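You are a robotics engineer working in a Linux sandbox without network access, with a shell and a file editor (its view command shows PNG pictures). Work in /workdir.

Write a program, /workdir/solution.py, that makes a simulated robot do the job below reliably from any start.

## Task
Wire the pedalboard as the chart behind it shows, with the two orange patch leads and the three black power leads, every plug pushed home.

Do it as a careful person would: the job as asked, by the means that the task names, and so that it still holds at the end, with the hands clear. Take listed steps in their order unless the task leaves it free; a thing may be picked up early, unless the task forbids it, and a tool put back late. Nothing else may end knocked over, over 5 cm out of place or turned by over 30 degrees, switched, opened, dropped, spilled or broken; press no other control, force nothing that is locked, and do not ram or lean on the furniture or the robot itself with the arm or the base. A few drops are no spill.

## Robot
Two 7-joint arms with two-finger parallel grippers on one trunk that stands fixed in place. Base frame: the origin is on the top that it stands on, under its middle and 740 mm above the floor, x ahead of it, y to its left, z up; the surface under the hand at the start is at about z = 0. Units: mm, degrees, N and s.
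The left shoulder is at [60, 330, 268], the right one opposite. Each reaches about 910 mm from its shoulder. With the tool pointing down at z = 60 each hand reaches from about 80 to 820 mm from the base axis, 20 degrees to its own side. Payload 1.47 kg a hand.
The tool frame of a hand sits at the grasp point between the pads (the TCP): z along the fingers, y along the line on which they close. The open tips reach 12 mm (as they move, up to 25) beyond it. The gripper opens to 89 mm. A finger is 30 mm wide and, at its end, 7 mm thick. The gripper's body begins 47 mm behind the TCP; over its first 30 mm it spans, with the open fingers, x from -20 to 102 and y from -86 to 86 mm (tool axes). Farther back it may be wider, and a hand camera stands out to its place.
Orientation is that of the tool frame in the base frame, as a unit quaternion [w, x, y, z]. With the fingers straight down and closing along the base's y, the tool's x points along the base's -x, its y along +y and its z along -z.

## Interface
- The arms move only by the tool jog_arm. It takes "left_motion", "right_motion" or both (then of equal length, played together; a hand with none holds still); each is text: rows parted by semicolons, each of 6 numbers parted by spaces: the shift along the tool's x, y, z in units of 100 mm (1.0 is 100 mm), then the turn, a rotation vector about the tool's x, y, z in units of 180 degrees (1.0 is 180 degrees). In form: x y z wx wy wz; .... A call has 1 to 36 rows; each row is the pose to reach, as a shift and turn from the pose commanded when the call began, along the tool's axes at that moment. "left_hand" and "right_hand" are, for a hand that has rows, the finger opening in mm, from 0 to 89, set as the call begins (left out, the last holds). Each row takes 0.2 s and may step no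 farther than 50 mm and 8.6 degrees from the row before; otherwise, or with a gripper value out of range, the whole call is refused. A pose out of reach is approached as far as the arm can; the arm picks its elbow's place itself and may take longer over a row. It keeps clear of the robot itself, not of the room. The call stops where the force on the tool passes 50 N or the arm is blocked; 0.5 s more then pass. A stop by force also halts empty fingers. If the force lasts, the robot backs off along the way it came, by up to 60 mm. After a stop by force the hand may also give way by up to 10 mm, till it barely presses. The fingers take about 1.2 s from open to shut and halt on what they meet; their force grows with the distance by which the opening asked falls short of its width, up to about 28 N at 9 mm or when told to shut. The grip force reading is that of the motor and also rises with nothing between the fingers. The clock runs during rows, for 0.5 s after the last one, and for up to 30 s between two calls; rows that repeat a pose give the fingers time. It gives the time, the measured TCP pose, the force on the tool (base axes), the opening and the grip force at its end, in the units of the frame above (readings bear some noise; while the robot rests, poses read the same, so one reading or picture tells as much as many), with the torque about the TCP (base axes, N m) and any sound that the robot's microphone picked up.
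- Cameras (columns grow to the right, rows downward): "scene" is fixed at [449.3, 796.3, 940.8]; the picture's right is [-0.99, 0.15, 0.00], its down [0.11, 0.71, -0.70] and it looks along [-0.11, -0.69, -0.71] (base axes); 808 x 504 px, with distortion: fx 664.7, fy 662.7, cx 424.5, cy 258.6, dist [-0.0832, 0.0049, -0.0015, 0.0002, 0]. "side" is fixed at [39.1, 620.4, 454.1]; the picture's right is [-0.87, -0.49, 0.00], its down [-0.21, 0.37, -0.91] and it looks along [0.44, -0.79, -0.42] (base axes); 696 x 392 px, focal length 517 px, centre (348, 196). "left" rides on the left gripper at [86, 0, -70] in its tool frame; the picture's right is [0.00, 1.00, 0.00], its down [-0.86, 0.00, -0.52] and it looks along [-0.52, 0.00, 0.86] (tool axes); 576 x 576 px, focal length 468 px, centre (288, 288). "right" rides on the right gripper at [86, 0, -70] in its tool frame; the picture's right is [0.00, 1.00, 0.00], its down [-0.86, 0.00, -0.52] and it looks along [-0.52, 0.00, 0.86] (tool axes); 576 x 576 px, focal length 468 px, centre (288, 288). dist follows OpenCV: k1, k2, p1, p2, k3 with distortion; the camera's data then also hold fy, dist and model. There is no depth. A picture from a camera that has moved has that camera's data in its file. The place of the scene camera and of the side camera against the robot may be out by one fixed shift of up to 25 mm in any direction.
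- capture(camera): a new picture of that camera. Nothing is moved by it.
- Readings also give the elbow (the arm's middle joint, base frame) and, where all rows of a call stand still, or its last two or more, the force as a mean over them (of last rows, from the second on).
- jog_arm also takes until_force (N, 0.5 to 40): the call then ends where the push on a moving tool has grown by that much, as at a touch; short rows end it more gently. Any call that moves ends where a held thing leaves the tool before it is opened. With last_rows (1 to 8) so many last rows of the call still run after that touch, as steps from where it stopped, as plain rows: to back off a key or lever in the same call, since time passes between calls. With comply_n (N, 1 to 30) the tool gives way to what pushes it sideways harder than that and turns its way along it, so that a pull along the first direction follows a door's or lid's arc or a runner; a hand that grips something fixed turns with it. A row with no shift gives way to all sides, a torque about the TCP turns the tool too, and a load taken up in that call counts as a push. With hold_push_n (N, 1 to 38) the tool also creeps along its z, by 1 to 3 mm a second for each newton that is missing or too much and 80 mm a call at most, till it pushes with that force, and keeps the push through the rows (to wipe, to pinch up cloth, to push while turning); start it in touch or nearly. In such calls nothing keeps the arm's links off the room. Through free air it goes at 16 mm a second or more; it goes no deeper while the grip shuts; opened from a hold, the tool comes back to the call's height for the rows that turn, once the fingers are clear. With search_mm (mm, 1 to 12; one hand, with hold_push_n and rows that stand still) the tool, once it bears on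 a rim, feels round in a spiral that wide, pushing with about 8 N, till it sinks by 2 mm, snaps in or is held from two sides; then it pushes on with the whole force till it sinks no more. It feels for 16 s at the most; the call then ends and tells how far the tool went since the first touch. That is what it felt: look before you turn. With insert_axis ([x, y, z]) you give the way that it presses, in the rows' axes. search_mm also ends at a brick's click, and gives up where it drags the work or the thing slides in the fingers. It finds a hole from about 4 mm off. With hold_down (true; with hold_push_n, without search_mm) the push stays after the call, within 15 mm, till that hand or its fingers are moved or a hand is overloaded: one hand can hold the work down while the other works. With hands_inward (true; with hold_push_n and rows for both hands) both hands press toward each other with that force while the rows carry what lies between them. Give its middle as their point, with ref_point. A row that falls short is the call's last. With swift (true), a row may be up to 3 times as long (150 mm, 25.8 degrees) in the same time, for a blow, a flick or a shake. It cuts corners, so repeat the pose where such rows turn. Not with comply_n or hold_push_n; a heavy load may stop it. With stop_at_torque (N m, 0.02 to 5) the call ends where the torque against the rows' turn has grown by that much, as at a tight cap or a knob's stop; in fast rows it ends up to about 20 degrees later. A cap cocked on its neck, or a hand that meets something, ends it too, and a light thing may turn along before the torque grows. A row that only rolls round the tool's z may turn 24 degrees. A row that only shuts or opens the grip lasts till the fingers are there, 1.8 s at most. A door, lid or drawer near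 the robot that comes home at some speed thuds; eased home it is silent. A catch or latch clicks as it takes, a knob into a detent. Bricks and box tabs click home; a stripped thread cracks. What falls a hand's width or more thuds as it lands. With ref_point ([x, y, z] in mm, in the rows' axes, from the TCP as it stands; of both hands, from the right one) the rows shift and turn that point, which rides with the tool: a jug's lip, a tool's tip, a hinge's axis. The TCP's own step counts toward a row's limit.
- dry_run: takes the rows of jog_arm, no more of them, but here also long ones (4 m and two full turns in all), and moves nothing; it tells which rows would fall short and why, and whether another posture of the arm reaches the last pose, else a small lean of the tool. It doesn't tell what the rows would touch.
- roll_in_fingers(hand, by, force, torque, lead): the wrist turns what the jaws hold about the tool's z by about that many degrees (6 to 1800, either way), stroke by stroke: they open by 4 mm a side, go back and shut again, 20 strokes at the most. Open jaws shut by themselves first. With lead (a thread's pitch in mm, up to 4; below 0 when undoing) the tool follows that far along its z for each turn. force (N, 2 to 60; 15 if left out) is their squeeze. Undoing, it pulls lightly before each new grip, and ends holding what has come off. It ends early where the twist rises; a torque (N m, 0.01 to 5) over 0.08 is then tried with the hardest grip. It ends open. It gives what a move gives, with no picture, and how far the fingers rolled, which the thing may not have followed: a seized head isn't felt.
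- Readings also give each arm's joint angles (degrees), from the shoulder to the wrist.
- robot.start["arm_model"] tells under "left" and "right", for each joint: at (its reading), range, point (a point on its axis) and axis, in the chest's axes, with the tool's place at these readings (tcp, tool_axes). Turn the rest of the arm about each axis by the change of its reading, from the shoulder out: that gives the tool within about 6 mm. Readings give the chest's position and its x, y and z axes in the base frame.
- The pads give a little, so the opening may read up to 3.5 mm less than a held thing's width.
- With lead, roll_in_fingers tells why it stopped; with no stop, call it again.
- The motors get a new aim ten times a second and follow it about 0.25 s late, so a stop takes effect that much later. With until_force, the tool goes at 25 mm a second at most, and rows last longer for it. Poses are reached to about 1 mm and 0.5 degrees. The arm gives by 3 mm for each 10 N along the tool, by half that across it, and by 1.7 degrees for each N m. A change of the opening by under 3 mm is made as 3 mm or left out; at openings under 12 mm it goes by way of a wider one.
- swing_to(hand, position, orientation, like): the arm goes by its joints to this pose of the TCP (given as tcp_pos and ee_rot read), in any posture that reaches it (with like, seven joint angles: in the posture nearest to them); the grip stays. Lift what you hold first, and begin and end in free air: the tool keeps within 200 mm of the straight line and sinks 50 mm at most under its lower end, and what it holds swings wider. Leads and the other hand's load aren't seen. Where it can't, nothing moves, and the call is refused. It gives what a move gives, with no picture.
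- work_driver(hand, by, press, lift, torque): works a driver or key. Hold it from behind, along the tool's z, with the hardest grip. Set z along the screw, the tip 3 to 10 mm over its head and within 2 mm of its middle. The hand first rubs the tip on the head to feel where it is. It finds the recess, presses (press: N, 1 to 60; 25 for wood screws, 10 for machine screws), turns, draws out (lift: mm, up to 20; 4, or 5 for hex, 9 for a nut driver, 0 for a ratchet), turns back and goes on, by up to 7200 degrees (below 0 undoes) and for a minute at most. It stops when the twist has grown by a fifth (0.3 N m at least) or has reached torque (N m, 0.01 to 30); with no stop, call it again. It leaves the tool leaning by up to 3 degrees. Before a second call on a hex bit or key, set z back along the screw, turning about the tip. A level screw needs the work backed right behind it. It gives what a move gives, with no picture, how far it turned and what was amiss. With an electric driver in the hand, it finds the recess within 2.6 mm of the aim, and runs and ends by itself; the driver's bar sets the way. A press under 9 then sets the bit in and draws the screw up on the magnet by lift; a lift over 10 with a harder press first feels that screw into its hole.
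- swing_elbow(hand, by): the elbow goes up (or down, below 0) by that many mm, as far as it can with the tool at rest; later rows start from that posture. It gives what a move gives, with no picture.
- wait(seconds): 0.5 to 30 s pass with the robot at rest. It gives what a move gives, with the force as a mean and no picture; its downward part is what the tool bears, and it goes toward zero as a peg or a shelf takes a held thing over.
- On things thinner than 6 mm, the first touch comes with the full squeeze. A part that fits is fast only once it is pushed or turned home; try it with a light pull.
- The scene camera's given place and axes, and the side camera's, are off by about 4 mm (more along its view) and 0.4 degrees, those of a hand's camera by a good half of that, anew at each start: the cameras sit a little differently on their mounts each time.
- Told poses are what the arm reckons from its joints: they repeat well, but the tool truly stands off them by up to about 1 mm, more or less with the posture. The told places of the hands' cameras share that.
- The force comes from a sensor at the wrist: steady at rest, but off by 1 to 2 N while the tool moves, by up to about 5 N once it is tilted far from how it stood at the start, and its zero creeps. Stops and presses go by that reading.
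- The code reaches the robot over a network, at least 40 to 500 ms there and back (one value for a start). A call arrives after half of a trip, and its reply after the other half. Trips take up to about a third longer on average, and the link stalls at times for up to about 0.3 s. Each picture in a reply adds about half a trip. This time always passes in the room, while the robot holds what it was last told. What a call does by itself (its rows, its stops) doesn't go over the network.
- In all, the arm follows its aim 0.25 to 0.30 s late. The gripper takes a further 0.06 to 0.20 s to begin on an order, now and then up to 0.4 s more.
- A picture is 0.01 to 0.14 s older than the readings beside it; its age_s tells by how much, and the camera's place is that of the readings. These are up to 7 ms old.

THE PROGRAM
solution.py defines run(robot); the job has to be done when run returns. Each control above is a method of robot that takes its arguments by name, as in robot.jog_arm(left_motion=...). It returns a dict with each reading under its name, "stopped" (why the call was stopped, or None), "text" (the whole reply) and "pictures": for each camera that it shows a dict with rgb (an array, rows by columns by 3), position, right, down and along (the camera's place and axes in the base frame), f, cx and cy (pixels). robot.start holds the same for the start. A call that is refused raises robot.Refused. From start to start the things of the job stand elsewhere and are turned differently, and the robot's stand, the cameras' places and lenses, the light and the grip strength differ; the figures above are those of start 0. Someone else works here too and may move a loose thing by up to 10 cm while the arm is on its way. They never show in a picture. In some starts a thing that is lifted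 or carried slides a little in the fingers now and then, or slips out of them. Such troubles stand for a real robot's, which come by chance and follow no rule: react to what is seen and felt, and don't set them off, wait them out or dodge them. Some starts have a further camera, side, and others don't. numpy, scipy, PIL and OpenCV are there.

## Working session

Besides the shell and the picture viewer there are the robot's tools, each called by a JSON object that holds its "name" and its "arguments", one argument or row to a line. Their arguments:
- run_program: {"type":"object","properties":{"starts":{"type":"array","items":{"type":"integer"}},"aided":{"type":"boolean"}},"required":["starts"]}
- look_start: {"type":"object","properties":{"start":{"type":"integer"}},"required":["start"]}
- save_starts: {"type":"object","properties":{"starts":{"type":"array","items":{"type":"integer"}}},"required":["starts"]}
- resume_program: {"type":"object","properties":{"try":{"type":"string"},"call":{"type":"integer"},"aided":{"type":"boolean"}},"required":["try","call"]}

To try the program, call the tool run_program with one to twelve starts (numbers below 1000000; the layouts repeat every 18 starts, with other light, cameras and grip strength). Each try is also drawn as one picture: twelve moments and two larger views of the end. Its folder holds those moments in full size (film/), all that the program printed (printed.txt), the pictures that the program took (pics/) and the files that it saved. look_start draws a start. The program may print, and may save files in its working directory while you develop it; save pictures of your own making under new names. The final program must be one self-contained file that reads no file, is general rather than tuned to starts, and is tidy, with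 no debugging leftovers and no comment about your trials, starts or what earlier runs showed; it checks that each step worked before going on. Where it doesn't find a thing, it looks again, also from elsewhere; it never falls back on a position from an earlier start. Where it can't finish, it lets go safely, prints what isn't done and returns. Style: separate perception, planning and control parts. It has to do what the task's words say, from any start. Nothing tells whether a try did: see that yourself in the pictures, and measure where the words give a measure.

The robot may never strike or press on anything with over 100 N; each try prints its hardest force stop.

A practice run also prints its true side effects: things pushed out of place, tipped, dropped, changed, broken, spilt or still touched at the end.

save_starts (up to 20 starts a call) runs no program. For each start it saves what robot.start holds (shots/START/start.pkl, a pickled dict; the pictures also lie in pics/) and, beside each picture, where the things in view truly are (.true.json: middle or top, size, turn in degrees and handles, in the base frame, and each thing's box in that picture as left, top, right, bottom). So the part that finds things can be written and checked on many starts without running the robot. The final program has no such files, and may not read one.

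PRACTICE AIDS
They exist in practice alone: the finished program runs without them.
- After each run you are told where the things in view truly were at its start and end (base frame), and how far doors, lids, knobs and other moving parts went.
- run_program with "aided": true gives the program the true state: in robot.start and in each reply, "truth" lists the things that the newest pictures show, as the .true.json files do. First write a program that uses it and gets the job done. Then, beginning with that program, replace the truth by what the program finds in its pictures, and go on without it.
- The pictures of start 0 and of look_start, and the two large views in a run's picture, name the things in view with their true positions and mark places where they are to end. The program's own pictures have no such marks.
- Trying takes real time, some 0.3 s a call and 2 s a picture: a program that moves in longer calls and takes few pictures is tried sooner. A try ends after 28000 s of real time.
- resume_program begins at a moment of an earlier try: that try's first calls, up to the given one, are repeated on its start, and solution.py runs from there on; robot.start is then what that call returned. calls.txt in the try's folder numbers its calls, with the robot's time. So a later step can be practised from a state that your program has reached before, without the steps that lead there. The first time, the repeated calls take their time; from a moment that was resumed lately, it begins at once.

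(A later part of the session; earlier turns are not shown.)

```bash
cd /workdir && for f in src/a* src/b*; do echo "=== $f"; cat $f; done
```

```text
=== src/a_base.py
"""Wires a pedalboard with two patch leads and three power leads.

The plugs lie flat but go in from above. So each lead is lifted by one plug, which lets the other
plug hang point down; the free hand takes that one upright, the hands change roles, and with an
upright plug in each hand the lead is carried to the board and pushed home plug by plug.

Parts: facts about the things, geometry, perception, planning, control, and the job itself.
Units are mm, degrees and N; places are in the base frame unless said otherwise.
"""
import contextlib
import itertools
import math
from dataclasses import dataclass

import cv2
import numpy as np
from scipy import ndimage
from scipy.optimize import least_squares
from scipy.spatial import KDTree
from scipy.spatial.transform import Rotation

# ======================================================================================
# Geometry
# ======================================================================================

UP = np.array([0.0, 0.0, 1.0])


def unit(v):
    v = np.asarray(v, float)
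    return v / np.linalg.norm(v, axis=-1, keepdims=True)


def heading(azimuth):
    """The level direction that lies so many degrees to the left of straight ahead."""
    return np.array([math.cos(math.radians(azimuth)), math.sin(math.radians(azimuth)), 0.0])


def azimuth_of(v):
    return math.degrees(math.atan2(v[1], v[0]))


def angle_between(a, b):
    return math.degrees(math.acos(np.clip(unit(a) @ unit(b), -1, 1)))


def turn(axis, degrees):
    return Rotation.from_rotvec(unit(axis) * math.radians(degrees)).as_matrix()


def turn_onto(a, b):
    """The least turn that takes direction a to direction b."""
    return Rotation.align_vectors([unit(b)], [unit(a)])[0].as_matrix()


@dataclass
class Pose:
    p: np.ndarray
    R: np.ndarray

    def out(self, local):
        return np.asarray(local, float) @ self.R.T + self.p

    def into(self, point):
        return (np.asarray(point, float) - self.p) @ self.R

    def shifted(self, by):
        return Pose(self.p + by, self.R)

    def towards(self, other, share):
        spin = Rotation.from_matrix(other.R @ self.R.T).as_rotvec()
        return Pose(self.p + share * (other.p - self.p), Rotation.from_rotvec(share * spin).as_matrix() @ self.R)

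    def gap(self, other):
        """How far another pose is away: (mm, degrees)."""
        return (float(np.linalg.norm(other.p - self.p)),
                math.degrees(Rotation.from_matrix(other.R @ self.R.T).magnitude()))

    @staticmethod
    def placing(local, point, R):
        """The pose of orientation R that has its own point `local` at `point`."""
        return Pose(np.asarray(point, float) - R @ np.asarray(local, float), R)


def leaning(azimuth, lean):
    """Tool axes with the fingers down and leaning towards an azimuth, the camera on the side behind."""
    h = heading(azimuth)
    s, c = math.sin(math.radians(lean)), math.cos(math.radians(lean))
    z, x = h * s - UP * c, -h * c - UP * s
    return np.column_stack([x, np.cross(z, x), z])



CAMERA_IN_TOOL = np.array([86.0, 0.0, -70.0])


def viewpoint(target, azimuth, lean, distance, off_axis=20.0):
    """A tool pose whose camera has the target in view, so many degrees off the line of the fingers."""
    R = leaning(azimuth, lean)
    sight = R @ (-math.sin(math.radians(off_axis)), 0, math.cos(math.radians(off_axis)))
    return Pose.placing(CAMERA_IN_TOOL, np.asarray(target, float) - distance * sight, R)

=== src/b_facts.py
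# ======================================================================================
# Facts about the things
# ======================================================================================

@dataclass(frozen=True)
class Kind:
    """A kind of lead. From its point a plug has a pin, a body and a strain relief."""
    name: str
    pin: float
    pin_radius: float
    body: float
    radius: float
    relief: float
    cord: float

    @property
    def length(self):
        return self.pin + self.body + self.relief


PATCH = Kind("orange patch", pin=28.5, pin_radius=3.1, body=38.0, radius=7.0, relief=9.5, cord=255.0)
POWER = Kind("black power", pin=9.5, pin_radius=2.75, body=29.0, radius=6.0, relief=9.5, cord=330.0)

# The board's frame lies in the middle jack of the middle pedal: x towards the chart, y to the left.
JACKS = {
    "TUNER IN": (0, -138, 0), "TUNER 9V": (0, -108, 0), "TUNER OUT": (0, -78, 0),
    "FUZZ IN": (0, -30, 0), "FUZZ 12V": (0, 0, 0), "FUZZ OUT": (0, 30, 0),
    "ECHO IN": (0, 78, 0), "ECHO 18V": (0, 108, 0), "ECHO OUT": (0, 138, 0),
    "supply 18V": (69, -45, 10), "supply 12V": (69, 0, 10), "supply 9V": (69, 45, 10),
}


@dataclass(frozen=True)
class Link:
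    """A connection of the chart: each hand's jack, and the hand that plugs in first."""
    kind: Kind
    left: str
    right: str
    first: str

    def jack(self, side):
        return self.left if side == "left" else self.right


# In this order no tall plug ever stands on the side that a hand leans in from.
CHART = [
    Link(PATCH, left="FUZZ IN", right="TUNER OUT", first="right"),
    Link(POWER, left="FUZZ 12V", right="supply 12V", first="right"),
    Link(PATCH, left="ECHO IN", right="FUZZ OUT", first="right"),
    Link(POWER, left="supply 9V", right="TUNER 9V", first="left"),
    Link(POWER, left="ECHO 18V", right="supply 18V", first="right"),
]

JACK_POINTS = np.array(list(JACKS.values()), float)
JACK_HEIGHT = 64.3
BOARD_BOXES = [((-118, -162, -65), (110, 162, -50)), ((-102, -153, -65), (14, 153, 0)),
               ((36, -76, -65), (92, 76, 10)), ((-96, -140, -65), (-33, 140, 17))]

=== src/bb_see.py
# ======================================================================================
# Perception
# ======================================================================================

class View:
    """A hand camera's picture. The camera's axes are the picture's right, its down and the line of sight."""

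    def __init__(self, rgb, camera, focal, centre, side):
        self.rgb, self.camera, self.focal, self.centre, self.side = rgb, camera, focal, centre, side

    @staticmethod
    def of(picture, side):
        axes = Rotation.from_matrix(np.column_stack([picture["right"], picture["down"], picture["along"]]))
        camera = Pose(np.array(picture["position"], float), axes.as_matrix())
        centre = np.array([picture["cx"], picture["cy"]]) - 0.5
        return View(np.asarray(picture["rgb"], np.float32), camera, picture["f"], centre, side)

    def corrected(self, mount):
        """This view with the camera shifted (mm) and turned (degrees) in its own axes."""
        camera = Pose(self.camera.out(mount[:3]), self.camera.R @ Rotation.from_rotvec(mount[3:], degrees=True).as_matrix())
        return View(self.rgb, camera, self.focal, self.centre, self.side)

    def pixels(self, points):
        local = self.camera.into(points)
        return self.centre + self.focal * local[..., :2] / np.maximum(local[..., 2:], 1e-3)

    def shows(self, points, border=2):
        pixels = self.pixels(points)
        return ((pixels >= border) & (pixels <= np.array(self.rgb.shape[1::-1]) - 1 - border)).all(-1)

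    def clear_of_fingers(self, points):
        """Whether the points lie in a part of the picture that the hand's wide open fingers leave free."""
        across, down = np.moveaxis((self.pixels(points) - self.centre) / self.focal, -1, 0)
        return (down < 0.1) | (np.abs(across) < 0.33)

    def sample(self, points, image=None):
        """The picture's colours, or another image's values, where the points lie."""
        image = self.rgb if image is None else image
        pixels = np.clip(self.pixels(points), -1e4, 1e4).astype(np.float32)
        flat = pixels.reshape(-1, 2)
        rows = np.resize(flat, (math.ceil(len(flat) / 1000), 1000, 2))
        values = cv2.remap(image, rows, None, cv2.INTER_LINEAR, borderMode=cv2.BORDER_REPLICATE)
        return values.reshape(-1, *image.shape[2:])[:len(flat)].reshape(pixels.shape[:-1] + image.shape[2:])


def level_grid(x_range, y_range, z, pitch):
    x, y = np.meshgrid(np.arange(*x_range, pitch), np.arange(*y_range, pitch), indexing="ij")
    return np.stack([x, y, np.full_like(x, z, dtype=float)], -1)


def brightness(rgb):
    return np.log(rgb.mean(-1) + 8)


# ---- The board

def board_frame(x, y, z, yaw):
    return Pose(np.array([x, y, z], float), turn(UP, yaw))


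def jack_spots(view):
    """Places at the height of the jacks where the picture shows a dark dot of a jack's size."""
    grid = level_grid((80, 700), (-560, 400), JACK_HEIGHT, 0.8)
    light = ndimage.gaussian_filter(view.sample(grid).max(-1), 0.8)
    light = np.log(light + 8)
    angles = np.radians(np.arange(0, 360, 30))
    rim = np.array([ndimage.shift(light, (5.3 * math.cos(a), 5.3 * math.sin(a)), order=1, mode="nearest") for a in angles])
    contrast = (np.sort(rim, 0)[1] - ndimage.gaussian_filter(light, 1.2)) * view.shows(grid, 8)
    peaks = (contrast == ndimage.maximum_filter(contrast, 11)) & (contrast > 0.12)
    return grid[peaks][np.argsort(-contrast[peaks])[:250]]


def has_pedal_colours(views, board):
    """Whether the pedals and the supply, as far as they show, have the colours that the chart gives them."""
    tests = [((-62, -108), lambda r, g, b: b > 0.6 * r and r < 1.5 * g and g > 50),
             ((-62, 0), lambda r, g, b: r > 1.45 * g and g > b),
             ((-62, 108), lambda r, g, b: g > 1.05 * r and g > b),
             ((65, 0), lambda r, g, b: b > 0.95 * r and b > 0.95 * g)]
    votes = []
    for (x, y), test in tests:
        patch = board.out(level_grid((x - 15, x + 15), (y - 38, y + 38), 0, 4).reshape(-1, 3))
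        seen = [test(*np.median(view.sample(patch), 0)) for view in views if view.shows(patch).mean() > 0.9]
        if seen:
            votes.append(any(seen))
    return len(votes) >= 2 and all(votes)


def find_board(views):
    """The board's rough pose from the pattern of its jacks, or None."""
    spots = np.vstack([jack_spots(view) for view in views])[:, :2]
    if len(spots) < 6:
        return None
    tree = KDTree(spots)
    options = []
    for yaw in np.arange(-30, 30.1, 1.5):
        pattern = (JACK_POINTS @ turn(UP, yaw).T)[:, :2]
        origins = (spots[:, None] - pattern).reshape(-1, 2)
        misses = tree.query(origins[:, None] + pattern, distance_upper_bound=5)[0]
        votes = np.maximum(0, 1 - (misses / 5) ** 2).sum(1)
        options += [(votes[k], *origins[k], yaw) for k in np.argsort(-votes)[:6]]
    for votes, x, y, yaw in sorted(options, reverse=True)[:40]:
        board = board_frame(x, y, JACK_HEIGHT, yaw)
        if votes >= 6 and has_pedal_colours(views, board):
            return board
    return None


def jack_centre(view, near, reach):
    """The middle of an empty jack within reach of a place, from the edge of its dark hole; or None."""
    if not view.shows(near, 14):
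        return None
    angles = np.radians(np.arange(0, 360, 15))
    spokes = np.stack([np.cos(angles), np.sin(angles), 0 * angles], -1)
    light = ndimage.gaussian_filter(view.rgb.max(-1), 0.6)
    trials = near + level_grid((-reach, reach + 0.1), (-reach, reach + 0.1), 0, 0.5).reshape(-1, 1, 3)
    step = np.log(view.sample(trials + 4.1 * spokes, light) + 8) - np.log(view.sample(trials + 2.2 * spokes, light) + 8)
    score = np.percentile(step, 25, axis=1) + step.mean(1)
    if np.percentile(step[np.argmax(score)], 25) < 0.12:
        return None
    centre = trials[np.argmax(score), 0]
    radii = np.arange(1.8, 4.6, 0.1)
    for _ in range(2):
        profile = view.sample(centre + radii[:, None, None] * spokes, light)
        half = (profile[:4].mean(0) + profile[-12:].max(0)) / 2
        edge = radii[0] + 0.1 * (np.cumsum(profile > half, 0) == 0).sum(0)
        shift = np.linalg.lstsq(np.column_stack([spokes[:, :2], np.ones(len(edge))]), edge, rcond=None)[0]
        centre = centre + (shift[0], shift[1], 0)
    return centre if np.std(edge - spokes[:, :2] @ shift[:2]) < 0.35 else None


def calibrate(views, board):
    """Fits the board's pose, and how each hand camera sits on its mount, to the jacks in the views.

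    Returns the board, the mounts, and for each side the number of views that took part.
    """
    def unpack(values):
        return board_frame(*values[:4]), {"left": values[4:10], "right": values[10:16]}

    values = np.concatenate([board.p, [azimuth_of(board.R[:, 0])], np.zeros(12)])
    for reach in (8, 3):
        board, mounts = unpack(values)
        sightings = []
        for view in views:
            fitted = view.corrected(mounts[view.side])
            found = [(local, jack_centre(fitted, board.out(local), reach)) for local in JACK_POINTS]
            found = [(local, fitted.pixels(centre)) for local, centre in found if centre is not None]
            if len(found) >= 4:
                sightings.append((view, *map(np.array, zip(*found))))

        def misses(values):
            board, mounts = unpack(values)
            sags = values[16:].reshape(-1, 6)
            rows = [[(values[2] - JACK_HEIGHT) / 0.7], values[4:16] / np.tile([2, 2, 4, 0.25, 0.25, 0.25], 2),
                    (sags / [0.4, 0.4, 0.4, 0.06, 0.06, 0.06]).ravel()]
            for (view, local, pixels), sag in zip(sightings, sags):
                rows.append((view.corrected(mounts[view.side] + sag).pixels(board.out(local)) - pixels).ravel() / 0.15)
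            return np.concatenate(rows)

        values = np.concatenate([values[:16], np.zeros(6 * len(sightings))])
        values = least_squares(misses, values, loss="soft_l1", f_scale=2, max_nfev=40).x
    used = {side: sum(view.side == side for view, _, _ in sightings) for side in SIDES}
    return (*unpack(values), used)

=== src/bb_see2.py

# ---- The wall

def find_wall(views, board):
    """The y at which the table's top ends to the right of the board, or as far as it is seen to go on."""
    grid = level_grid((board.p[0] - 260, board.p[0] + 60), (board.p[1] - 620, board.p[1] - 190), 0, 2.0)
    ys, warmth = grid[0, :, 1], []
    for view in views:
        colour = np.log(view.sample(grid) + 8)
        seen = view.shows(grid) & view.clear_of_fingers(grid)
        warmth.append(np.ma.array(colour[..., 0] - colour[..., 2], mask=~seen))
    steps = np.ma.concatenate([rows[:, 10:] - rows[:, :-10] for rows in warmth])
    profile = np.where(steps.count(0) >= 40, np.ma.median(steps, 0).filled(0), np.nan)
    if np.isnan(profile).all():
        return None
    profile = ndimage.uniform_filter1d(np.nan_to_num(profile), 7) + 0 * profile
    if np.nanmax(profile) > 0.12:
        return ys[np.nanargmax(profile) + 5]
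    return ys[np.argmax(np.isfinite(profile)) + 5]


# ---- Plugs

LYING_SCORE = 0.3
HANGING_SCORE = 0.45


@dataclass
class Plug:
    """`front` is the middle of the body's front face, `axis` runs towards the point."""
    kind: Kind
    front: np.ndarray
    axis: np.ndarray
    score: float = 0.0

    def at(self, behind):
        """The place on the axis that lies so far behind the body's front face."""
        return self.front - behind * self.axis

    @property
    def point(self):
        return self.at(-self.kind.pin)

    def seen_from(self, pose):
        return Plug(self.kind, pose.into(self.front), self.axis @ pose.R, self.score)

    def carried_by(self, pose):
        return Plug(self.kind, pose.out(self.front), pose.R @ self.axis, self.score)


def plug_outline(kind):
    """Bits of a plug's outline, by part: rows of (along, across, bulge, normal across, normal along)."""
    def flanks(stations, radius):
        return [(along, sign * radius, 0, sign, 0) for along in stations for sign in (-1, 1)]

    radius = 0.94 * kind.radius
    ring = radius - 1.6
    bulge = math.sqrt(radius ** 2 - ring ** 2)
    rear = -kind.body
    parts = {
        "left": flanks(np.linspace(rear + 3, -3, 6), radius)[0::2],
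        "right": flanks(np.linspace(rear + 3, -3, 6), radius)[1::2],
        "front": [(0, across, bulge, 0, 1) for across in (-ring, ring)],
        "rear": [(rear, across, -bulge, 0, -1) for across in (-ring, ring)],
        "relief": flanks((rear - 0.55 * kind.relief, rear - 0.85 * kind.relief), 3.2),
        "cord": flanks((rear - kind.relief - 4, rear - kind.relief - 9), 2.1),
        "pin": flanks(np.linspace(4, kind.pin - 3, 3), kind.pin_radius) + [(kind.pin, 0, 0, 0, 1)],
        "neck": [(0, across, kind.pin_radius, 0, 1) for across in (-0.8, 0.8)],
    }
    return {name: np.array(rows, float) for name, rows in parts.items()}


class PlugImage:
    """A view prepared for matching one kind of plug, blurred to `grain` mm at the distance of a place."""

    def __init__(self, view, kind, place, grain):
        self.view, self.kind, self.grain = view, kind, grain
        blur = max(0.7, 0.75 * grain * view.focal / np.linalg.norm(place - view.camera.p))
        colour = np.log(cv2.GaussianBlur(view.rgb, (0, 0), 0.6) + 10)
        dark = -colour.max(-1) / 0.75
        warm = (colour[..., 0] - colour[..., 2]) / 0.5
        orange = np.clip((colour[..., 0] - colour[..., 1] - 0.25) / 0.35, -0.2, 1.2)
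        body = orange if kind is PATCH else 0.8 * dark - 0.6 * np.clip(warm, 0, 1.5)
        self.image = cv2.GaussianBlur(np.dstack([body, dark, warm]), (0, 0), blur)
        outline = plug_outline(kind)
        self.rows = np.vstack(list(outline.values()))
        self.part_of = np.repeat(list(outline), [len(rows) for rows in outline.values()])

    def blob(self, points):
        """How much more like a plug's body the picture is at the points than to their left and right."""
        aside = 2.2 * self.kind.radius * unit(np.cross(points - self.view.camera.p, UP))
        column = np.array([-8, 0, 8])[:, None, None] * UP + points
        on, left, right = (self.view.sample(column + shift, self.image)[..., 0].mean(0) for shift in (0, aside, -aside))
        return np.tanh(on - (left + right) / 2) * self.view.shows(points)

    def parts(self, fronts, axes):
        """How well each part of the outline shows, from about -1 to 1, for many poses at once."""
        sight = unit(fronts - self.view.camera.p)
        across = unit(np.cross(axes, sight))
        along = np.cross(sight, across)
        slant = np.abs((axes * sight).sum(-1))
        s, t, bulge, normal_t, normal_s = self.rows.T[:, :, None]
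        points = fronts[:, None] + s * axes[:, None] + t * across[:, None] + bulge * (slant[:, None] * along)[:, None]
        normals = self.grain * (normal_t * across[:, None] + normal_s * along[:, None])
        step = self.view.sample(points - normals, self.image) - self.view.sample(points + normals, self.image)
        step *= (self.view.shows(points) & (slant < 0.93)[:, None])[..., None]
        body, dark, warm = np.moveaxis(step, -1, 0)
        edges = {"relief": dark, "pin": np.hypot(dark, warm) - 0.1}
        return {name: np.tanh(1.3 * edges.get(name, body)[:, self.part_of == name]).mean(1)
                for name in dict.fromkeys(self.part_of)}

    def match(self, fronts, axes):
        part = self.parts(fronts, axes)
        flanks = np.minimum(part["left"], part["right"]) + (part["left"] + part["right"]) / 2
        return (0.22 * flanks + 0.14 * part["front"] + 0.1 * part["rear"] + 0.08 * part["neck"]
                + 0.08 * part["relief"] + 0.06 * part["cord"] + 0.1 * part["pin"])


def best_match(images, fronts, axes):
    """The index and the score of the pose that fits all the images best."""
    scores = np.concatenate([np.mean([image.match(fronts[k:k + 4000], axes[k:k + 4000]) for image in images], 0)
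                             for k in range(0, len(fronts), 4000)])
    return int(np.argmax(scores)), float(scores.max())


def refine_plug(views, plug, shift, lean, grains=(2.0, 1.1)):
    """Fits a plug to the views. `shift` (mm) and `lean` give the spread of the search along each base axis."""
    random = np.random.default_rng(0)
    middle, axis, half = plug.at(plug.kind.body / 2), plug.axis, plug.kind.body / 2
    spread = 1.0
    for grain in grains:
        images = [PlugImage(view, plug.kind, middle, grain) for view in views]
        for _ in range(6):
            noise = random.normal(0, spread, (2, 250, 3))
            noise[:, 0] = 0
            middles, axes = middle + noise[0] * shift, unit(axis + noise[1] * lean)
            k, score = best_match(images, middles + half * axes, axes)
            middle, axis, spread = middles[k], axes[k], spread * 0.76
    return Plug(plug.kind, middle + half * axis, axis, score)


def has_plug_colours(view, plug):
    """Whether a lying plug's body is of its kind's colour and its pin stands out from the wood as metal."""
    kind, across = plug.kind, unit(np.cross(plug.axis, UP))
    body = np.array([plug.at(share * kind.body) for share in (0.25, 0.4, 0.55, 0.7)])
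    pin = np.array([plug.at(-share * kind.pin) for share in (0.35, 0.5, 0.65, 0.8)])
    red, green, blue = np.median(np.log(view.sample(body) + 10), 0)
    on, beside = (np.log(np.array([view.sample(pin + offset * across) for offset in offsets]) + 10)
                  for offsets in ((-1.5, 0, 1.5), (-7, -5.5, 5.5, 7)))
    shine = np.sort(on[..., 2].max(0) - np.median(beside[..., 2], 0))[-2]
    coolness = np.median(beside[..., 0] - beside[..., 2]) - np.median(on[1, :, 0] - on[1, :, 2])
    return view.shows(plug.point) and shine + 2 * coolness > 1 and (red - green > 0.42 if kind is PATCH else red - blue < 0.4)


def clutter(view, plug):
    """The share of the ground on both sides of a lying plug, where the fingers come down, that isn't bare."""
    across = unit(np.cross(plug.axis, UP))
    ground = np.array([plug.at(plug.kind.body / 2 + along) + sign * offset * across - 3 * UP for along in range(-16, 17, 2)
                       for sign in (-1, 1) for offset in np.arange(plug.kind.radius + 3, 21, 1.5)])
    colour = np.log(view.sample(ground) + 4)
    warmth = colour[:, 0] - colour[:, 2]
    return np.mean(np.abs(warmth - np.median(warmth)) > 0.22)


def lying_plugs(view, kind, room):
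    """The plugs of a kind that lie flat on the open table, scored by how sure and how free they are."""
    x, y, _ = view.camera.p
    grid = level_grid((x - 330, x + 330), (y - 330, y + 330), kind.radius, 2.5)
    sight = (view.camera.p - grid) / (view.camera.p[2] - kind.radius)
    free = view.shows(grid, 10) & view.clear_of_fingers(grid) & (room.fixed_distance(grid) > 0)
    for height in (2, 25, 55):
        free &= room.work_distance(grid + height * sight) > 3
    if not free.any():
        return []
    image = PlugImage(view, kind, grid[free].mean(0), 2.5)
    body = view.sample(grid, image.image)[..., 0]
    ridge = ndimage.uniform_filter(body, 3) - ndimage.grey_opening(body, size=(11, 11))
    middles = grid[free & (ridge > 0.3) & (ridge > ndimage.maximum_filter(ridge, 3) - 0.15)]
    if not len(middles):
        return []
    axes = np.array([heading(azimuth) for azimuth in range(0, 360, 10)])
    scores = np.array([image.match(middles + axis * kind.body / 2, np.tile(axis, (len(middles), 1))) for axis in axes])
    plugs = []
    for _ in range(14):
        a, k = np.unravel_index(np.argmax(scores), scores.shape)
        if scores[a, k] < 0.7 * LYING_SCORE:
            break
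        plug = refine_plug([view], Plug(kind, middles[k] + axes[a] * kind.body / 2, axes[a]), (1.5, 1.5, 0), (0.08, 0.08, 0))
        scores[np.ix_(axes @ axes[a] > 0, np.linalg.norm(middles - middles[k], axis=1) < 12)] = 0
        if plug.score > LYING_SCORE and has_plug_colours(view, plug):
            plugs.append(Plug(kind, plug.front, plug.axis, plug.score - 2 * clutter(view, plug)))
            scores[:, rod_distance(middles, plug.front, plug.at(kind.body)) < 9] = 0
    return plugs


def hanging_plug(views, kind, near, reach):
    """The plug that hangs with its point more or less down and its body within reach of a place."""
    images = [PlugImage(view, kind, near, 3.0) for view in views]
    offsets = np.arange(-reach, reach + 1, 3.0)
    middles = near + np.stack(np.meshgrid(offsets, offsets, np.arange(-39, 58, 3.0)), -1).reshape(-1, 3)
    middles = middles[np.argsort(-np.sum([image.blob(middles) for image in images], 0))[:1500]]
    axes = unit([-UP] + [math.tan(math.radians(tilt)) * heading(azimuth) - UP
                         for tilt, step in ((15, 60), (30, 30), (45, 24)) for azimuth in range(0, 360, step)])
    middles, axes = np.repeat(middles, len(axes), 0), np.tile(axes, (len(middles), 1))
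    fronts = middles + axes * kind.body / 2
    k, _ = best_match(images, fronts, axes)
    return refine_plug(views, Plug(kind, fronts[k], axes[k]), (2, 2, 3), (0.1, 0.1, 0.05), (3.0, 1.8, 1.0))


def moved(before, after):
    """Whether something stirred in front of a camera that was at rest."""
    a, b = (cv2.GaussianBlur(np.log(view.rgb + 15), (0, 0), 2.0) for view in (before, after))
    change = np.abs(a - b - np.median(a - b, (0, 1))).max(-1)
    return (change > 0.15).sum() > 60
```

```bash
cd /workdir && for f in src/c_plan.py src/cc_poses.py; do echo "=== $f"; cat $f; done
```

```text
=== src/c_plan.py
# ======================================================================================
# Planning: the arms, the room, and ways through it
# ======================================================================================

def hand_spheres(opening):
    """Spheres (x, y, z, radius) that cover a gripper, in its tool frame; the fingers come first."""
    half, reach = opening / 2, 25 - 13 * (opening / 89) ** 2
    spheres = []
    for side in (-1, 1):
        spheres += [(x, side * (half + 3.5), reach - z, 4.5) for x in (-12, 0, 12) for z in (4, 14, 24, 35)]
        spheres += [(0, side * (half + 6.5), reach - z, 7) for z in (13, 23, 33)]
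    for side in (-1, 1):
        spheres += [(0, side * (half + 11), reach - 50, 15), (0, side * (38 + 0.36 * opening), -48, 17)]
        spheres += [(2, side * 22, z, r) for z, r in ((-72, 32), (-100, 34), (-130, 36))]
        spheres += [(0, side * 44, -165, 14)]
    spheres += [(88, 0, -83, 22), (62, 0, -103, 10), (44, 0, -116, 10), (-42, 0, -101, 27)]
    return np.array(spheres, float)


FINGER_SPHERES = 30


class Arm:
    """Kinematics and bulk of one arm. Postures come as arrays of shape (n, 7)."""

    def __init__(self, start, side):
        model = start["arm_model"][side]
        chest = Pose(np.array(start["chest position"], float), np.array(start["chest axes"], float).T)
        self.zero = np.array(model["at"], float)
        self.low, self.high = (np.array(model["range"], float) + (3, -3)).T
        self.points = chest.out(model["point"])
        self.axes = unit(np.array(model["axis"]) @ chest.R.T)
        self.tool = Pose(chest.out(model["tcp"]),
                         Rotation.from_matrix(chest.R @ np.array(model["tool_axes"]).T).as_matrix())
        self.cross = np.array([np.cross(np.eye(3), axis) for axis in self.axes])
        self.link_of, self.centres, self.radii = self._link_spheres()

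    def _link_spheres(self):
        mirror = np.sign(self.axes[0][2])
        upper, fore = mirror * self.axes[2], mirror * self.axes[4]
        out2, out4, out6 = (-mirror * self.axes[k] for k in (1, 3, 5))
        shoulder, elbow, wrist, flange = self.points[[0, 3, 4, 6]]
        root = wrist - 342.5 * fore
        chains = [
            (0, 48, [shoulder - 230 * UP, shoulder - 110 * UP]),
            (1, 47, [shoulder - 70 * UP, shoulder]),
            (2, 43, [shoulder - 85 * out2, shoulder - 80 * out2 + 110 * upper, shoulder + 130 * upper]),
            (3, 46, [shoulder + 165 * upper, shoulder + 230 * upper, elbow]),
            (4, 42, [elbow + 45 * out4, elbow + 92 * out4, root + 85 * out4 + 90 * fore, root + 100 * fore]),
            (5, 42, [root + 140 * fore, root + 200 * fore]),
            (5, 35, [root + 225 * fore + 45 * out6, wrist + 72 * out6 - 70 * fore, wrist + 65 * out6]),
            (6, 41, [wrist + 25 * out6, wrist, flange - 97 * self.tool.R[:, 2], flange]),
        ]
        spheres = []
        for link, radius, corners in chains:
            spheres.append((link, corners[0], radius))
            for a, b in zip(corners, corners[1:]):
                count = math.ceil(np.linalg.norm(b - a) / 40)
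                spheres += [(link, a + (b - a) * (k + 1) / count, radius) for k in range(count)]
        return tuple(np.array(column) for column in zip(*spheres))

    def _links(self, q):
        angles = np.radians(q - self.zero)[:, :, None, None]
        steps = np.eye(3) + np.sin(angles) * self.cross + (1 - np.cos(angles)) * (self.cross @ self.cross)
        R, t = [np.broadcast_to(np.eye(3), (len(q), 3, 3))], [np.zeros((len(q), 3))]
        for k in range(7):
            R.append(R[-1] @ steps[:, k])
            t.append(t[-1] + (R[-2] - R[-1]) @ self.points[k])
        return np.stack(R, 1), np.stack(t, 1)

    def tools(self, q):
        R, t = self._links(q)
        return R[:, 7] @ self.tool.p + t[:, 7], R[:, 7] @ self.tool.R

    def pose(self, q):
        p, R = self.tools(np.array([q], float))
        return Pose(p[0], R[0])

    def spheres(self, q, opening):
        """Centres (n, m, 3) and radii (m) of the links' spheres, followed by the hand's."""
        R, t = self._links(q)
        links = np.einsum("nmij,mj->nmi", R[:, self.link_of], self.centres) + t[:, self.link_of]
        hand = hand_spheres(opening)
        centres = np.einsum("nij,mj->nmi", R[:, 7], self.tool.out(hand[:, :3])) + t[:, 7, None]
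        return np.concatenate([links, centres], 1), np.concatenate([self.radii, hand[:, 3]])

    def _jacobian(self, q):
        """The tool's positions and axes, and its motion (n, 7, 6) per radian of each joint."""
        R, t = self._links(q)
        p = R[:, 7] @ self.tool.p + t[:, 7]
        axes = np.einsum("nkij,kj->nki", R[:, :7], self.axes)
        points = np.einsum("nkij,kj->nki", R[:, :7], self.points) + t[:, :7]
        return p, R[:, 7] @ self.tool.R, np.concatenate([np.cross(axes, p[:, None] - points) / 300, axes], 2)

    def _step(self, q, goal, damping):
        """The least joint motion towards a pose, and the miss before it in mm."""
        p, R, J = self._jacobian(q)
        spin = Rotation.from_matrix(goal.R @ R.transpose(0, 2, 1)).as_rotvec()
        miss = np.concatenate([(goal.p - p) / 300, spin], 1)
        dq = J @ np.linalg.solve(J.transpose(0, 2, 1) @ J + damping * np.eye(6), miss[..., None])
        return np.degrees(dq[..., 0]), 300 * np.linalg.norm(miss, axis=1)

    def solve(self, goal, seeds):
        """Distinct postures that reach a pose, searched from the seed postures."""
        q = np.array(seeds, float)
        for count in range(36):
            dq, miss = self._step(q, goal, 0.02 if count < 15 else 1e-4)
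            q += dq * np.minimum(1, 25 / (np.abs(dq).max(1, keepdims=True) + 1e-9))
            q[:, [0, 2, 4, 6]] = (q[:, [0, 2, 4, 6]] + 180) % 360 - 180
            q[:, [1, 3, 5]] = np.clip(q, self.low, self.high)[:, [1, 3, 5]]
        q = q[(miss < 0.3) & self.within_limits(q)]
        return q[np.sort(np.unique(np.round(q / 8), axis=0, return_index=True)[1])]

    def follow(self, q, poses):
        """The postures (steps, n, 7) that straight jogs through the poses lead to, and which ones get there."""
        track, good = [np.array(q, float)], np.ones(len(q), bool)
        for a, b in zip(poses, poses[1:]):
            distance, angle = a.gap(b)
            count = max(1, math.ceil(distance / 20), math.ceil(angle / 5))
            for k in range(count):
                q, goal = track[-1], a.towards(b, (k + 1) / count)
                for _ in range(2):
                    dq, miss = self._step(q, goal, 1e-4)
                    q = q + np.clip(dq, -25, 25)
                good &= (miss < 5) & self.within_limits(q) & (np.abs(q - track[-1]).max(1) < 18)
                track.append(q)
        return np.array(track), good

    def self_motion(self, q, way, step, count):
        """Postures, a step apart, that the arm passes as it swings its elbow one way with the tool at rest."""
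        goal, chain, last = self.pose(q), [], None
        for _ in range(count):
            idle = np.linalg.svd(self._jacobian(q[None])[2][0])[0][:, 6]
            idle = idle * (way if last is None else np.sign(idle @ last))
            q, last = q + step * idle / np.abs(idle).max(), idle
            for _ in range(3):
                q = q + self._step(q[None], goal, 1e-4)[0][0]
            if not self.within_limits(q):
                break
            chain.append(q)
        return np.array(chain)

    def within_limits(self, q):
        return ((q >= self.low) & (q <= self.high)).all(-1)


def box_distance(points, low, high):
    beyond = np.maximum(np.subtract(low, points), np.subtract(points, high))
    return np.linalg.norm(np.maximum(beyond, 0), axis=-1) + np.minimum(beyond.max(-1), 0)


def rod_distance(points, a, b):
    a, b = np.asarray(a, float), np.asarray(b, float)
    share = np.clip((points - a) @ (b - a) / ((b - a) @ (b - a)), 0, 1)
    return np.linalg.norm(points - a - share[..., None] * (b - a), axis=-1)


def sphere_gap(a, a_radii, b, b_radii):
    """The least gap between two sets of spheres, for each posture."""
    squares = (a * a).sum(-1)[:, :, None] + (b * b).sum(-1)[:, None] - 2 * a @ b.transpose(0, 2, 1)
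    return (np.sqrt(np.maximum(squares, 0)) - a_radii[:, None] - b_radii).min((1, 2))


class Room:
    """What the arms have to keep clear of."""

    def __init__(self, wall_y, board=None):
        self.wall_y = wall_y
        self.board = board
        self.standing = {}
        self.hanging = None

    def fixed_distance(self, points):
        """From the wall, the chart and the robot's own mast."""
        distance = points[..., 1] - self.wall_y
        distance = np.minimum(distance, rod_distance(points, (-5, 0, 90), (-190, 0, 790)) - 25)
        distance = np.minimum(distance, box_distance(points, (-90, -48, 0), (80, 48, 118)))
        if self.board is not None:
            local = self.board.into(points)
            distance = np.minimum(distance, 125 + 0.3 * np.clip(points[..., 2], 0, 450) - local[..., 0])
        return distance

    def work_distance(self, points):
        """From the table, the board and the plugs that stand in it."""
        distance = points[..., 2]
        if self.board is not None:
            local = self.board.into(points)
            for low, high in BOARD_BOXES:
                distance = np.minimum(distance, box_distance(local, low, high))
            for jack, kind in self.standing.items():
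                foot = np.array(JACKS[jack])
                distance = np.minimum(distance, rod_distance(local, foot, foot + UP * kind.body) - kind.radius)
        return distance

    def cord_distance(self, points):
        """From where cords may be: the loops over the board, and a lead that hangs from a hand."""
        distance = np.full(points.shape[:-1], np.inf)
        if self.standing:
            distance = box_distance(self.board.into(points), (-130, -170, -65), (130, 170, 100))
        if self.hanging is not None:
            distance = np.minimum(distance, rod_distance(points, *self.hanging) - 25)
        return distance


SIDES = ("left", "right")
OTHER = {"left": "right", "right": "left"}


class Trouble(Exception):
    """A step could not be done or did not work."""


class NoWay(Trouble):
    """No free way was found, so nothing has moved."""


class Planner:
    """Finds postures and ways for one arm at a time. `state` gives each arm's (posture, opening)."""

    EASY = np.array([10, -15, 15, 125, 0, 65, 0], float)
    EASY_WEIGHT = np.array([0.06, 0.12, 0.06, 0.03, 0.10, 0.05, 0.0])
    TRAVEL_WEIGHT = np.array([1, 1.2, 1, 1, 0.6, 0.6, 0.3])

    def __init__(self, arms, room):
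        self.arms, self.room = arms, room
        self.caution = 0.0
        self.random = np.random.default_rng(0)
        self.seeds = self.random.uniform([-100, -55, -100, 70, -80, 10, -175], [100, 45, 100, 165, 80, 120, 175], (60, 7))

    def clearance(self, side, q, state, fine=False):
        """The room to spare, beyond the margins, at each posture. Fine work lets the fingers touch things."""
        arm = self.arms[side]
        centres, radii = arm.spheres(q, state[side][1])
        links = len(arm.radii)
        link_of = np.concatenate([arm.link_of, np.full(len(radii) - links, 7)])
        moving = link_of > 1
        coarse = np.ones(len(radii), bool)
        coarse[links:links + FINGER_SPHERES] = False
        coarse[links:links + FINGER_SPHERES:4] = True
        spare = (self.room.fixed_distance(centres[:, moving]) - radii[moving]).min(1) - 8 - self.caution / 2

        near = link_of > 4
        if fine:
            near[links:links + FINGER_SPHERES] = False
            spare = np.minimum(spare, 4 * (self.room.work_distance(centres[:, near]) - radii[near]).min(1) - 8)
        else:
            spare = np.minimum(spare, (self.room.work_distance(centres[:, near]) - radii[near]).min(1) - 15)
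            spare = np.minimum(spare, (self.room.cord_distance(centres[:, near]) - radii[near]).min(1))

        inner, outer = link_of <= 2, (link_of >= 5) & coarse
        own = sphere_gap(centres[:, inner], radii[inner], centres[:, outer], radii[outer])
        spare = np.minimum(spare, own - (12 if fine else 19) - self.caution)
        if OTHER[side] not in state:
            return spare
        other_q, other_opening = state[OTHER[side]]
        others, other_radii = self.arms[OTHER[side]].spheres(np.atleast_2d(other_q), other_opening)
        mine = moving & coarse
        return np.minimum(spare, sphere_gap(centres[:, mine], radii[mine], others[:, coarse], other_radii[coarse]) - 15 - self.caution)

    def merit(self, side, q, poses, state, fine):
        """How well jogs through the poses would go from each posture; minus infinity where they fail."""
        arm = self.arms[side]
        track, good = arm.follow(q, poses)
        merit = np.full(len(q), -np.inf)
        track = track[:, good]
        if good.any():
            spare = self.clearance(side, track.reshape(-1, 7), state, fine).reshape(track.shape[:2])
            slack = np.minimum(track - arm.low, arm.high - track).min((0, 2))
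            unease = np.abs(track - self.EASY).max(0) @ self.EASY_WEIGHT
            allowed = spare.min(0) >= np.minimum(0, spare[0] - 1)
            merit[good] = np.where(allowed, np.minimum(spare[1:].min(0) if len(spare) > 1 else spare[0], 30)
                                   + 1.5 * np.minimum(slack, 15) - unease, -np.inf)
        return merit

    def postures(self, side, poses, state, fine=False, wrist=0):
        """(merit, posture) for the first pose, best first, from which jogs lead on through the rest.

        `wrist` is the sign that the last joint must have, or 0 for either.
        """
        now = state[side][0]
        q = self.arms[side].solve(poses[0], np.vstack([now, self.seeds]))
        q = q[q[:, 6] * wrist >= 0]
        if len(q):
            q = q[self.clearance(side, q, state) >= 0]
        if not len(q):
            return []
        merit = self.merit(side, q, poses, state, fine) - 0.06 * np.abs(q - now) @ self.TRAVEL_WEIGHT
        return [(merit[k], q[k]) for k in np.argsort(-merit) if np.isfinite(merit[k])]

    def _swings(self, side, poses, state, fine, beside):
        """(merit, postures) of the elbow swings after which jogs through the poses work, best first."""
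        arm, now = self.arms[side], state[side][0]
        least = min(0, self.clearance(side, now[None], state, fine)[0] - 1)
        chains = [[now]]
        for way in (1, -1):
            chain = arm.self_motion(now, way, step=8, count=16)
            if len(chain):
                free = np.append(self.clearance(side, chain, state, fine) >= least, False)
                chains += [[now, *chain[:k + 1]] for k in range(int(np.argmin(free)))]
        merit = self.merit(side, np.array([chain[-1] for chain in chains]), poses, {side: state[side], **beside}, fine)
        merit -= [9 + len(chain) if len(chain) > 1 else 0 for chain in chains]
        return [(merit[k], chains[k]) for k in np.argsort(-merit) if np.isfinite(merit[k])]

    def elbow_swings(self, paths, state, fine):
        """For one arm or both, the postures that lead with the tool at rest to the best one for
        jogs through its poses; or None if there is none."""
        if len(paths) == 1:
            (side, poses), = paths.items()
            swings = self._swings(side, poses, state, fine, {OTHER[side]: state[OTHER[side]]})
            return {side: swings[0][1][:0:-3][::-1]} if swings else None
        count = max(math.ceil(max(a.gap(b)[0] / 18, a.gap(b)[1] / 4.5)) for poses in paths.values()
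                    for a, b in zip(poses, poses[1:])) + 1
        options = {}
        for side, poses in paths.items():
            steps = [poses[0]] + [a.towards(b, (k + 1) / count) for a, b in zip(poses, poses[1:]) for k in range(count)]
            swings = self._swings(side, poses, state, fine, {})[:14]
            if not swings:
                return None
            tracks = self.arms[side].follow(np.array([chain[-1] for _, chain in swings]), steps)[0]
            options[side] = [(merit, chain, tracks[:, k]) for k, (merit, chain) in enumerate(swings)]
        pairs = sorted(itertools.product(options["left"], options["right"]), key=lambda pair: -pair[0][0] - pair[1][0])
        for (_, left_chain, left_track), (_, right_chain, right_track) in pairs[:40]:
            beside = {"left": state["left"], "right": (right_track, state["right"][1])}
            spare = self.clearance("left", left_track, beside, fine)
            if spare.min() >= min(0, spare[0] - 1):
                return {"left": left_chain[:0:-3][::-1], "right": right_chain[:0:-3][::-1]}
        return None

    def route(self, side, choices, state, fine, wrist, keep):
        """(index, postures on the way) for the best of several lists of poses, the earlier preferred; or None."""
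        ranked = []
        for index, poses in enumerate(choices):
            ranked += [(merit - 4 * index, index, q) for merit, q in self.postures(side, poses, state, fine, wrist)[:2]]
            if len(ranked) >= 4 and max(option[0] for option in ranked) > 30 - 4 * index:
                break
        for _, index, q in sorted(ranked, key=lambda option: -option[0])[:6]:
            way = self.way(side, q, state, keep)
            if way is not None:
                return index, way
        return None

    def way(self, side, goal, state, keep=None):
        """Postures that lead to a goal by straight moves of the joints, or None.

        `keep(positions, axes)` tells which tool poses are allowed on the way.
        """
        arm, now = self.arms[side], state[side][0]
        lack = min(0, self.clearance(side, now[None], state)[0])

        def line(a, b):
            count = max(1, math.ceil((np.abs(b - a) * self.TRAVEL_WEIGHT).max() / 2.5))
            q = a + np.linspace(0, 1, count + 1)[1:, None] * (b - a)
            least = np.minimum(0, lack - 2 + 0.25 * np.abs(q - now).max(1)) if lack else 0
            free = self.clearance(side, q, state) >= least
            if keep is not None:
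                free &= keep(*arm.tools(q))
            return q[:int(np.argmin(np.append(free, False)))], free.all()

        middle, roll = (now + goal) / 2, np.arange(7) == 6
        detours = [[], [np.where(roll, now, goal)], [np.where(roll, goal, now)],
                   [np.where(roll, now, middle), np.where(roll, goal, middle)]]
        paths = ([now, *detour, goal] for detour in detours)
        path = next((path for path in paths if all(line(a, b)[1] for a, b in zip(path, path[1:]))), None)
        path = path or self._grow_trees(arm, now, goal, line)
        if path is None:
            return None
        short = [now]
        while len(path) > 1:
            k = next(k for k in range(len(path) - 1, 0, -1) if k == 1 or line(path[0], path[k])[1])
            pieces = math.ceil((np.abs(path[k] - path[0]) * self.TRAVEL_WEIGHT).max() / 45)
            short += [path[0] + (path[k] - path[0]) * (n + 1) / pieces for n in range(pieces)]
            path = path[k:]
        return short[1:]

    def _grow_trees(self, arm, start, goal, line):
        """Grows a random tree of postures from each end until the two meet."""
        trees = [([start], [None]), ([goal], [None])]

        def reach(tree, target):
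            nodes, parents = tree
            k = int(np.argmin(np.linalg.norm((np.array(nodes) - target) * self.TRAVEL_WEIGHT, axis=1)))
            free, whole = line(nodes[k], target)
            if len(free) < 3 and not whole:
                return None, False
            nodes.append(target if whole else free[-2])
            parents.append(k)
            return nodes[-1], whole

        def branch(tree):
            k, path = len(tree[0]) - 1, []
            while k is not None:
                path.append(tree[0][k])
                k = tree[1][k]
            return path

        for count in range(250):
            middle = start + self.random.uniform(-0.1, 1.1) * (goal - start)
            target = np.clip(middle + self.random.normal(0, 10 + 0.2 * count, 7), arm.low, arm.high)
            node, _ = reach(trees[count % 2], target)
            if node is not None and reach(trees[1 - count % 2], node)[1]:
                return branch(trees[0])[::-1] + branch(trees[1])[1:]
        return None

=== src/cc_poses.py

# ======================================================================================
# Planning: how the hands hold and carry the plugs
# ======================================================================================

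FACING = {"left": -90.0, "right": 90.0}
HALF_TURN = np.diag([-1.0, -1.0, 1.0])
GRASP_POINT = np.array([-6.0, 0.0, 13.5])
GRASP_LEAN = 28.0
GRASP_BEHIND = {PATCH: 32.0, POWER: 26.5}
PAD_CORNERS = np.array([(16.0, 0.0, 25.0), (-16.0, 0.0, 25.0)])
CORD_BEND = 28.0


@dataclass
class Hold:
    """A plug in a hand, in the tool's frame. Only an upright hold can plug it in."""
    plug: Plug
    upright: bool

    def axes(self, side, lean, turned=0.0):
        """Tool axes that lean towards the other hand, with the cord leaving on that side."""
        R = leaning(FACING[side] + turned, lean)
        return R if self.plug.axis[0] > 0 else R @ HALF_TURN

    def carrying(self, side, place, lean, turned=0.0):
        """The tool pose that has the middle of the plug's body at a place."""
        return Pose.placing(self.plug.at(self.plug.kind.body / 2), place, self.axes(side, lean, turned))

    def standing(self, side, point):
        """The tool pose that has the plug point down with its point at a place."""
        R = leaning(FACING[side], GRASP_LEAN)
        return Pose.placing(self.plug.point, point, turn_onto(R @ self.plug.axis, -UP) @ R)

    def hang_place(self, pose):
        """Where the middle of the body of the lead's other plug will hang."""
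        plug = self.plug.carried_by(pose)
        kind, bend = plug.kind, math.radians(angle_between(plug.axis, UP)) / 2
        out = 2 * CORD_BEND * math.sin(bend) * heading(azimuth_of(-plug.axis))
        drop = kind.cord + kind.relief + kind.body / 2 - 2 * CORD_BEND * (1 - math.cos(bend))
        return plug.at(kind.body + kind.relief) + out - drop * UP

    def dangling(self, side, place, lean, turned=0.0):
        """The tool pose that lets the lead's other plug hang at a place."""
        R = self.axes(side, lean, turned)
        return Pose(place - self.hang_place(Pose(np.zeros(3), R)), R)


def table_grasp(plug, behind, lean, camera_at_point):
    """The tool pose that pinches a lying plug, or its cord, so far behind the front of its body.

    The fingers lean towards the plug's point and reach down to what it lies on.
    """
    R = leaning(azimuth_of(plug.axis), lean) @ (HALF_TURN if camera_at_point else np.eye(3))
    lowest = PAD_CORNERS[np.argmin(PAD_CORNERS @ R[2])] * (min(1, abs(lean) / 25), 1, 1)
    pose = Pose.placing(lowest, plug.at(behind), R)
    pose.p[2] = plug.front[2] - plug.kind.radius + 0.5 - (PAD_CORNERS @ R[2]).min()
    return pose


def upright_grasp(plug, azimuth):
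    """The tool pose that takes a hanging or standing plug, and the direction in which it comes in."""
    tilt = turn_onto(-UP, plug.axis)
    pose = Pose.placing(GRASP_POINT, plug.at(GRASP_BEHIND[plug.kind]), tilt @ leaning(azimuth, GRASP_LEAN))
    return pose, tilt @ heading(azimuth)


def hand_over_place(board):
    """Where plugs are to hang: within easy reach of both hands, high above the cords on the board."""
    return np.array([250.0, 0.0, 250.0])


TABLE_OPENING = 27.0


def grasp_ways(kind, on_cord):
    """(behind, lean, camera at the point) for taking a lying plug by its body or by its cord, the best first."""
    if on_cord:
        return [(kind.body + kind.relief + more, lean, camera_at_point) for more in (22, 42)
                for lean in (0, -8, 8) for camera_at_point in (False, True)]
    return [(kind.body / 2, lean, camera_at_point) for lean in (0, 15, 30, -18, 42) for camera_at_point in (False, True)]


def descents(plug, way):
    """Lists of poses that lead down to a grasp on the table, from near by and from higher up."""
    grasp = table_grasp(plug, *way)
    return [[grasp.shifted(height * UP), grasp] for height in (70, 190)]


def bends_well(plug, plugs, side):
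    """Whether a lead that this hand lifts by this plug will have its loop lean towards the robot.

    A cord keeps the bend that it lay in; lifted by its other plug, it leans over the supply's jacks.
    """
    partner = plug.front + 36 * np.sign(FACING[side]) * np.cross(UP, plug.axis)
    return any(np.linalg.norm(other.front - partner) < 12 and angle_between(other.axis, plug.axis) < 15 for other in plugs)


def rank_grasps(planner, plugs, side, posture, on_cord):
    """(plug, ways with their descents) for each lying plug that a hand can take, the best first."""
    alone, ranked = {side: (posture, TABLE_OPENING)}, []
    for plug in plugs:
        options = []
        for rank, way in enumerate(grasp_ways(plug.kind, on_cord)):
            for poses in descents(plug, way):
                found = planner.postures(side, poses, alone, fine=True)
                if found:
                    options.append((found[0][0] - 2.5 * rank, way, poses))
                    break
            if options and options[-1][0] > 15:
                break
        if options:
            options.sort(key=lambda option: -option[0])
            merit = min(options[0][0], 15) + 100 * plug.score + 28 * bends_well(plug, plugs, side)
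            ranked.append((merit, plug, [option[1:] for option in options]))
    return [entry[1:] for entry in sorted(ranked, key=lambda entry: -entry[0])]


def rest_poses(side, high):
    """Poses in which a hand is out of the other's way; from the high ones it leaves its own side of the table free."""
    stands = (((240, 450, 600), 1), ((300, 400, 680), 1.5), ((300, 340, 700), 2)) if high else (
        ((280, 300, 340), 1), ((280, 300, 340), 1.4), ((240, 250, 340), 1.7), ((220, 200, 340), 2))
    return [Pose((x, 0, z) - out * heading(FACING[side]), leaning(FACING[side] * share, 5)) for (x, out, z), share in stands]


def slide_starts(jack, standing):
    """Offsets on the board from which a plug may slide up to a jack, the best first.

    Coming in low from outside pushes the loops of other cords aside, not down under the plug.
    """
    x, y, _ = JACKS[jack]
    outward = np.sign(y)
    blocked = any(JACKS[other][0] == x and 0 < outward * (JACKS[other][1] - y) < 90 for other in standing)
    outside = np.array([0, 0 if blocked else 55 * outward, 0])
    return [outside, outside + (-12, 0, 0), np.array([14.0, 0, 0])]
```

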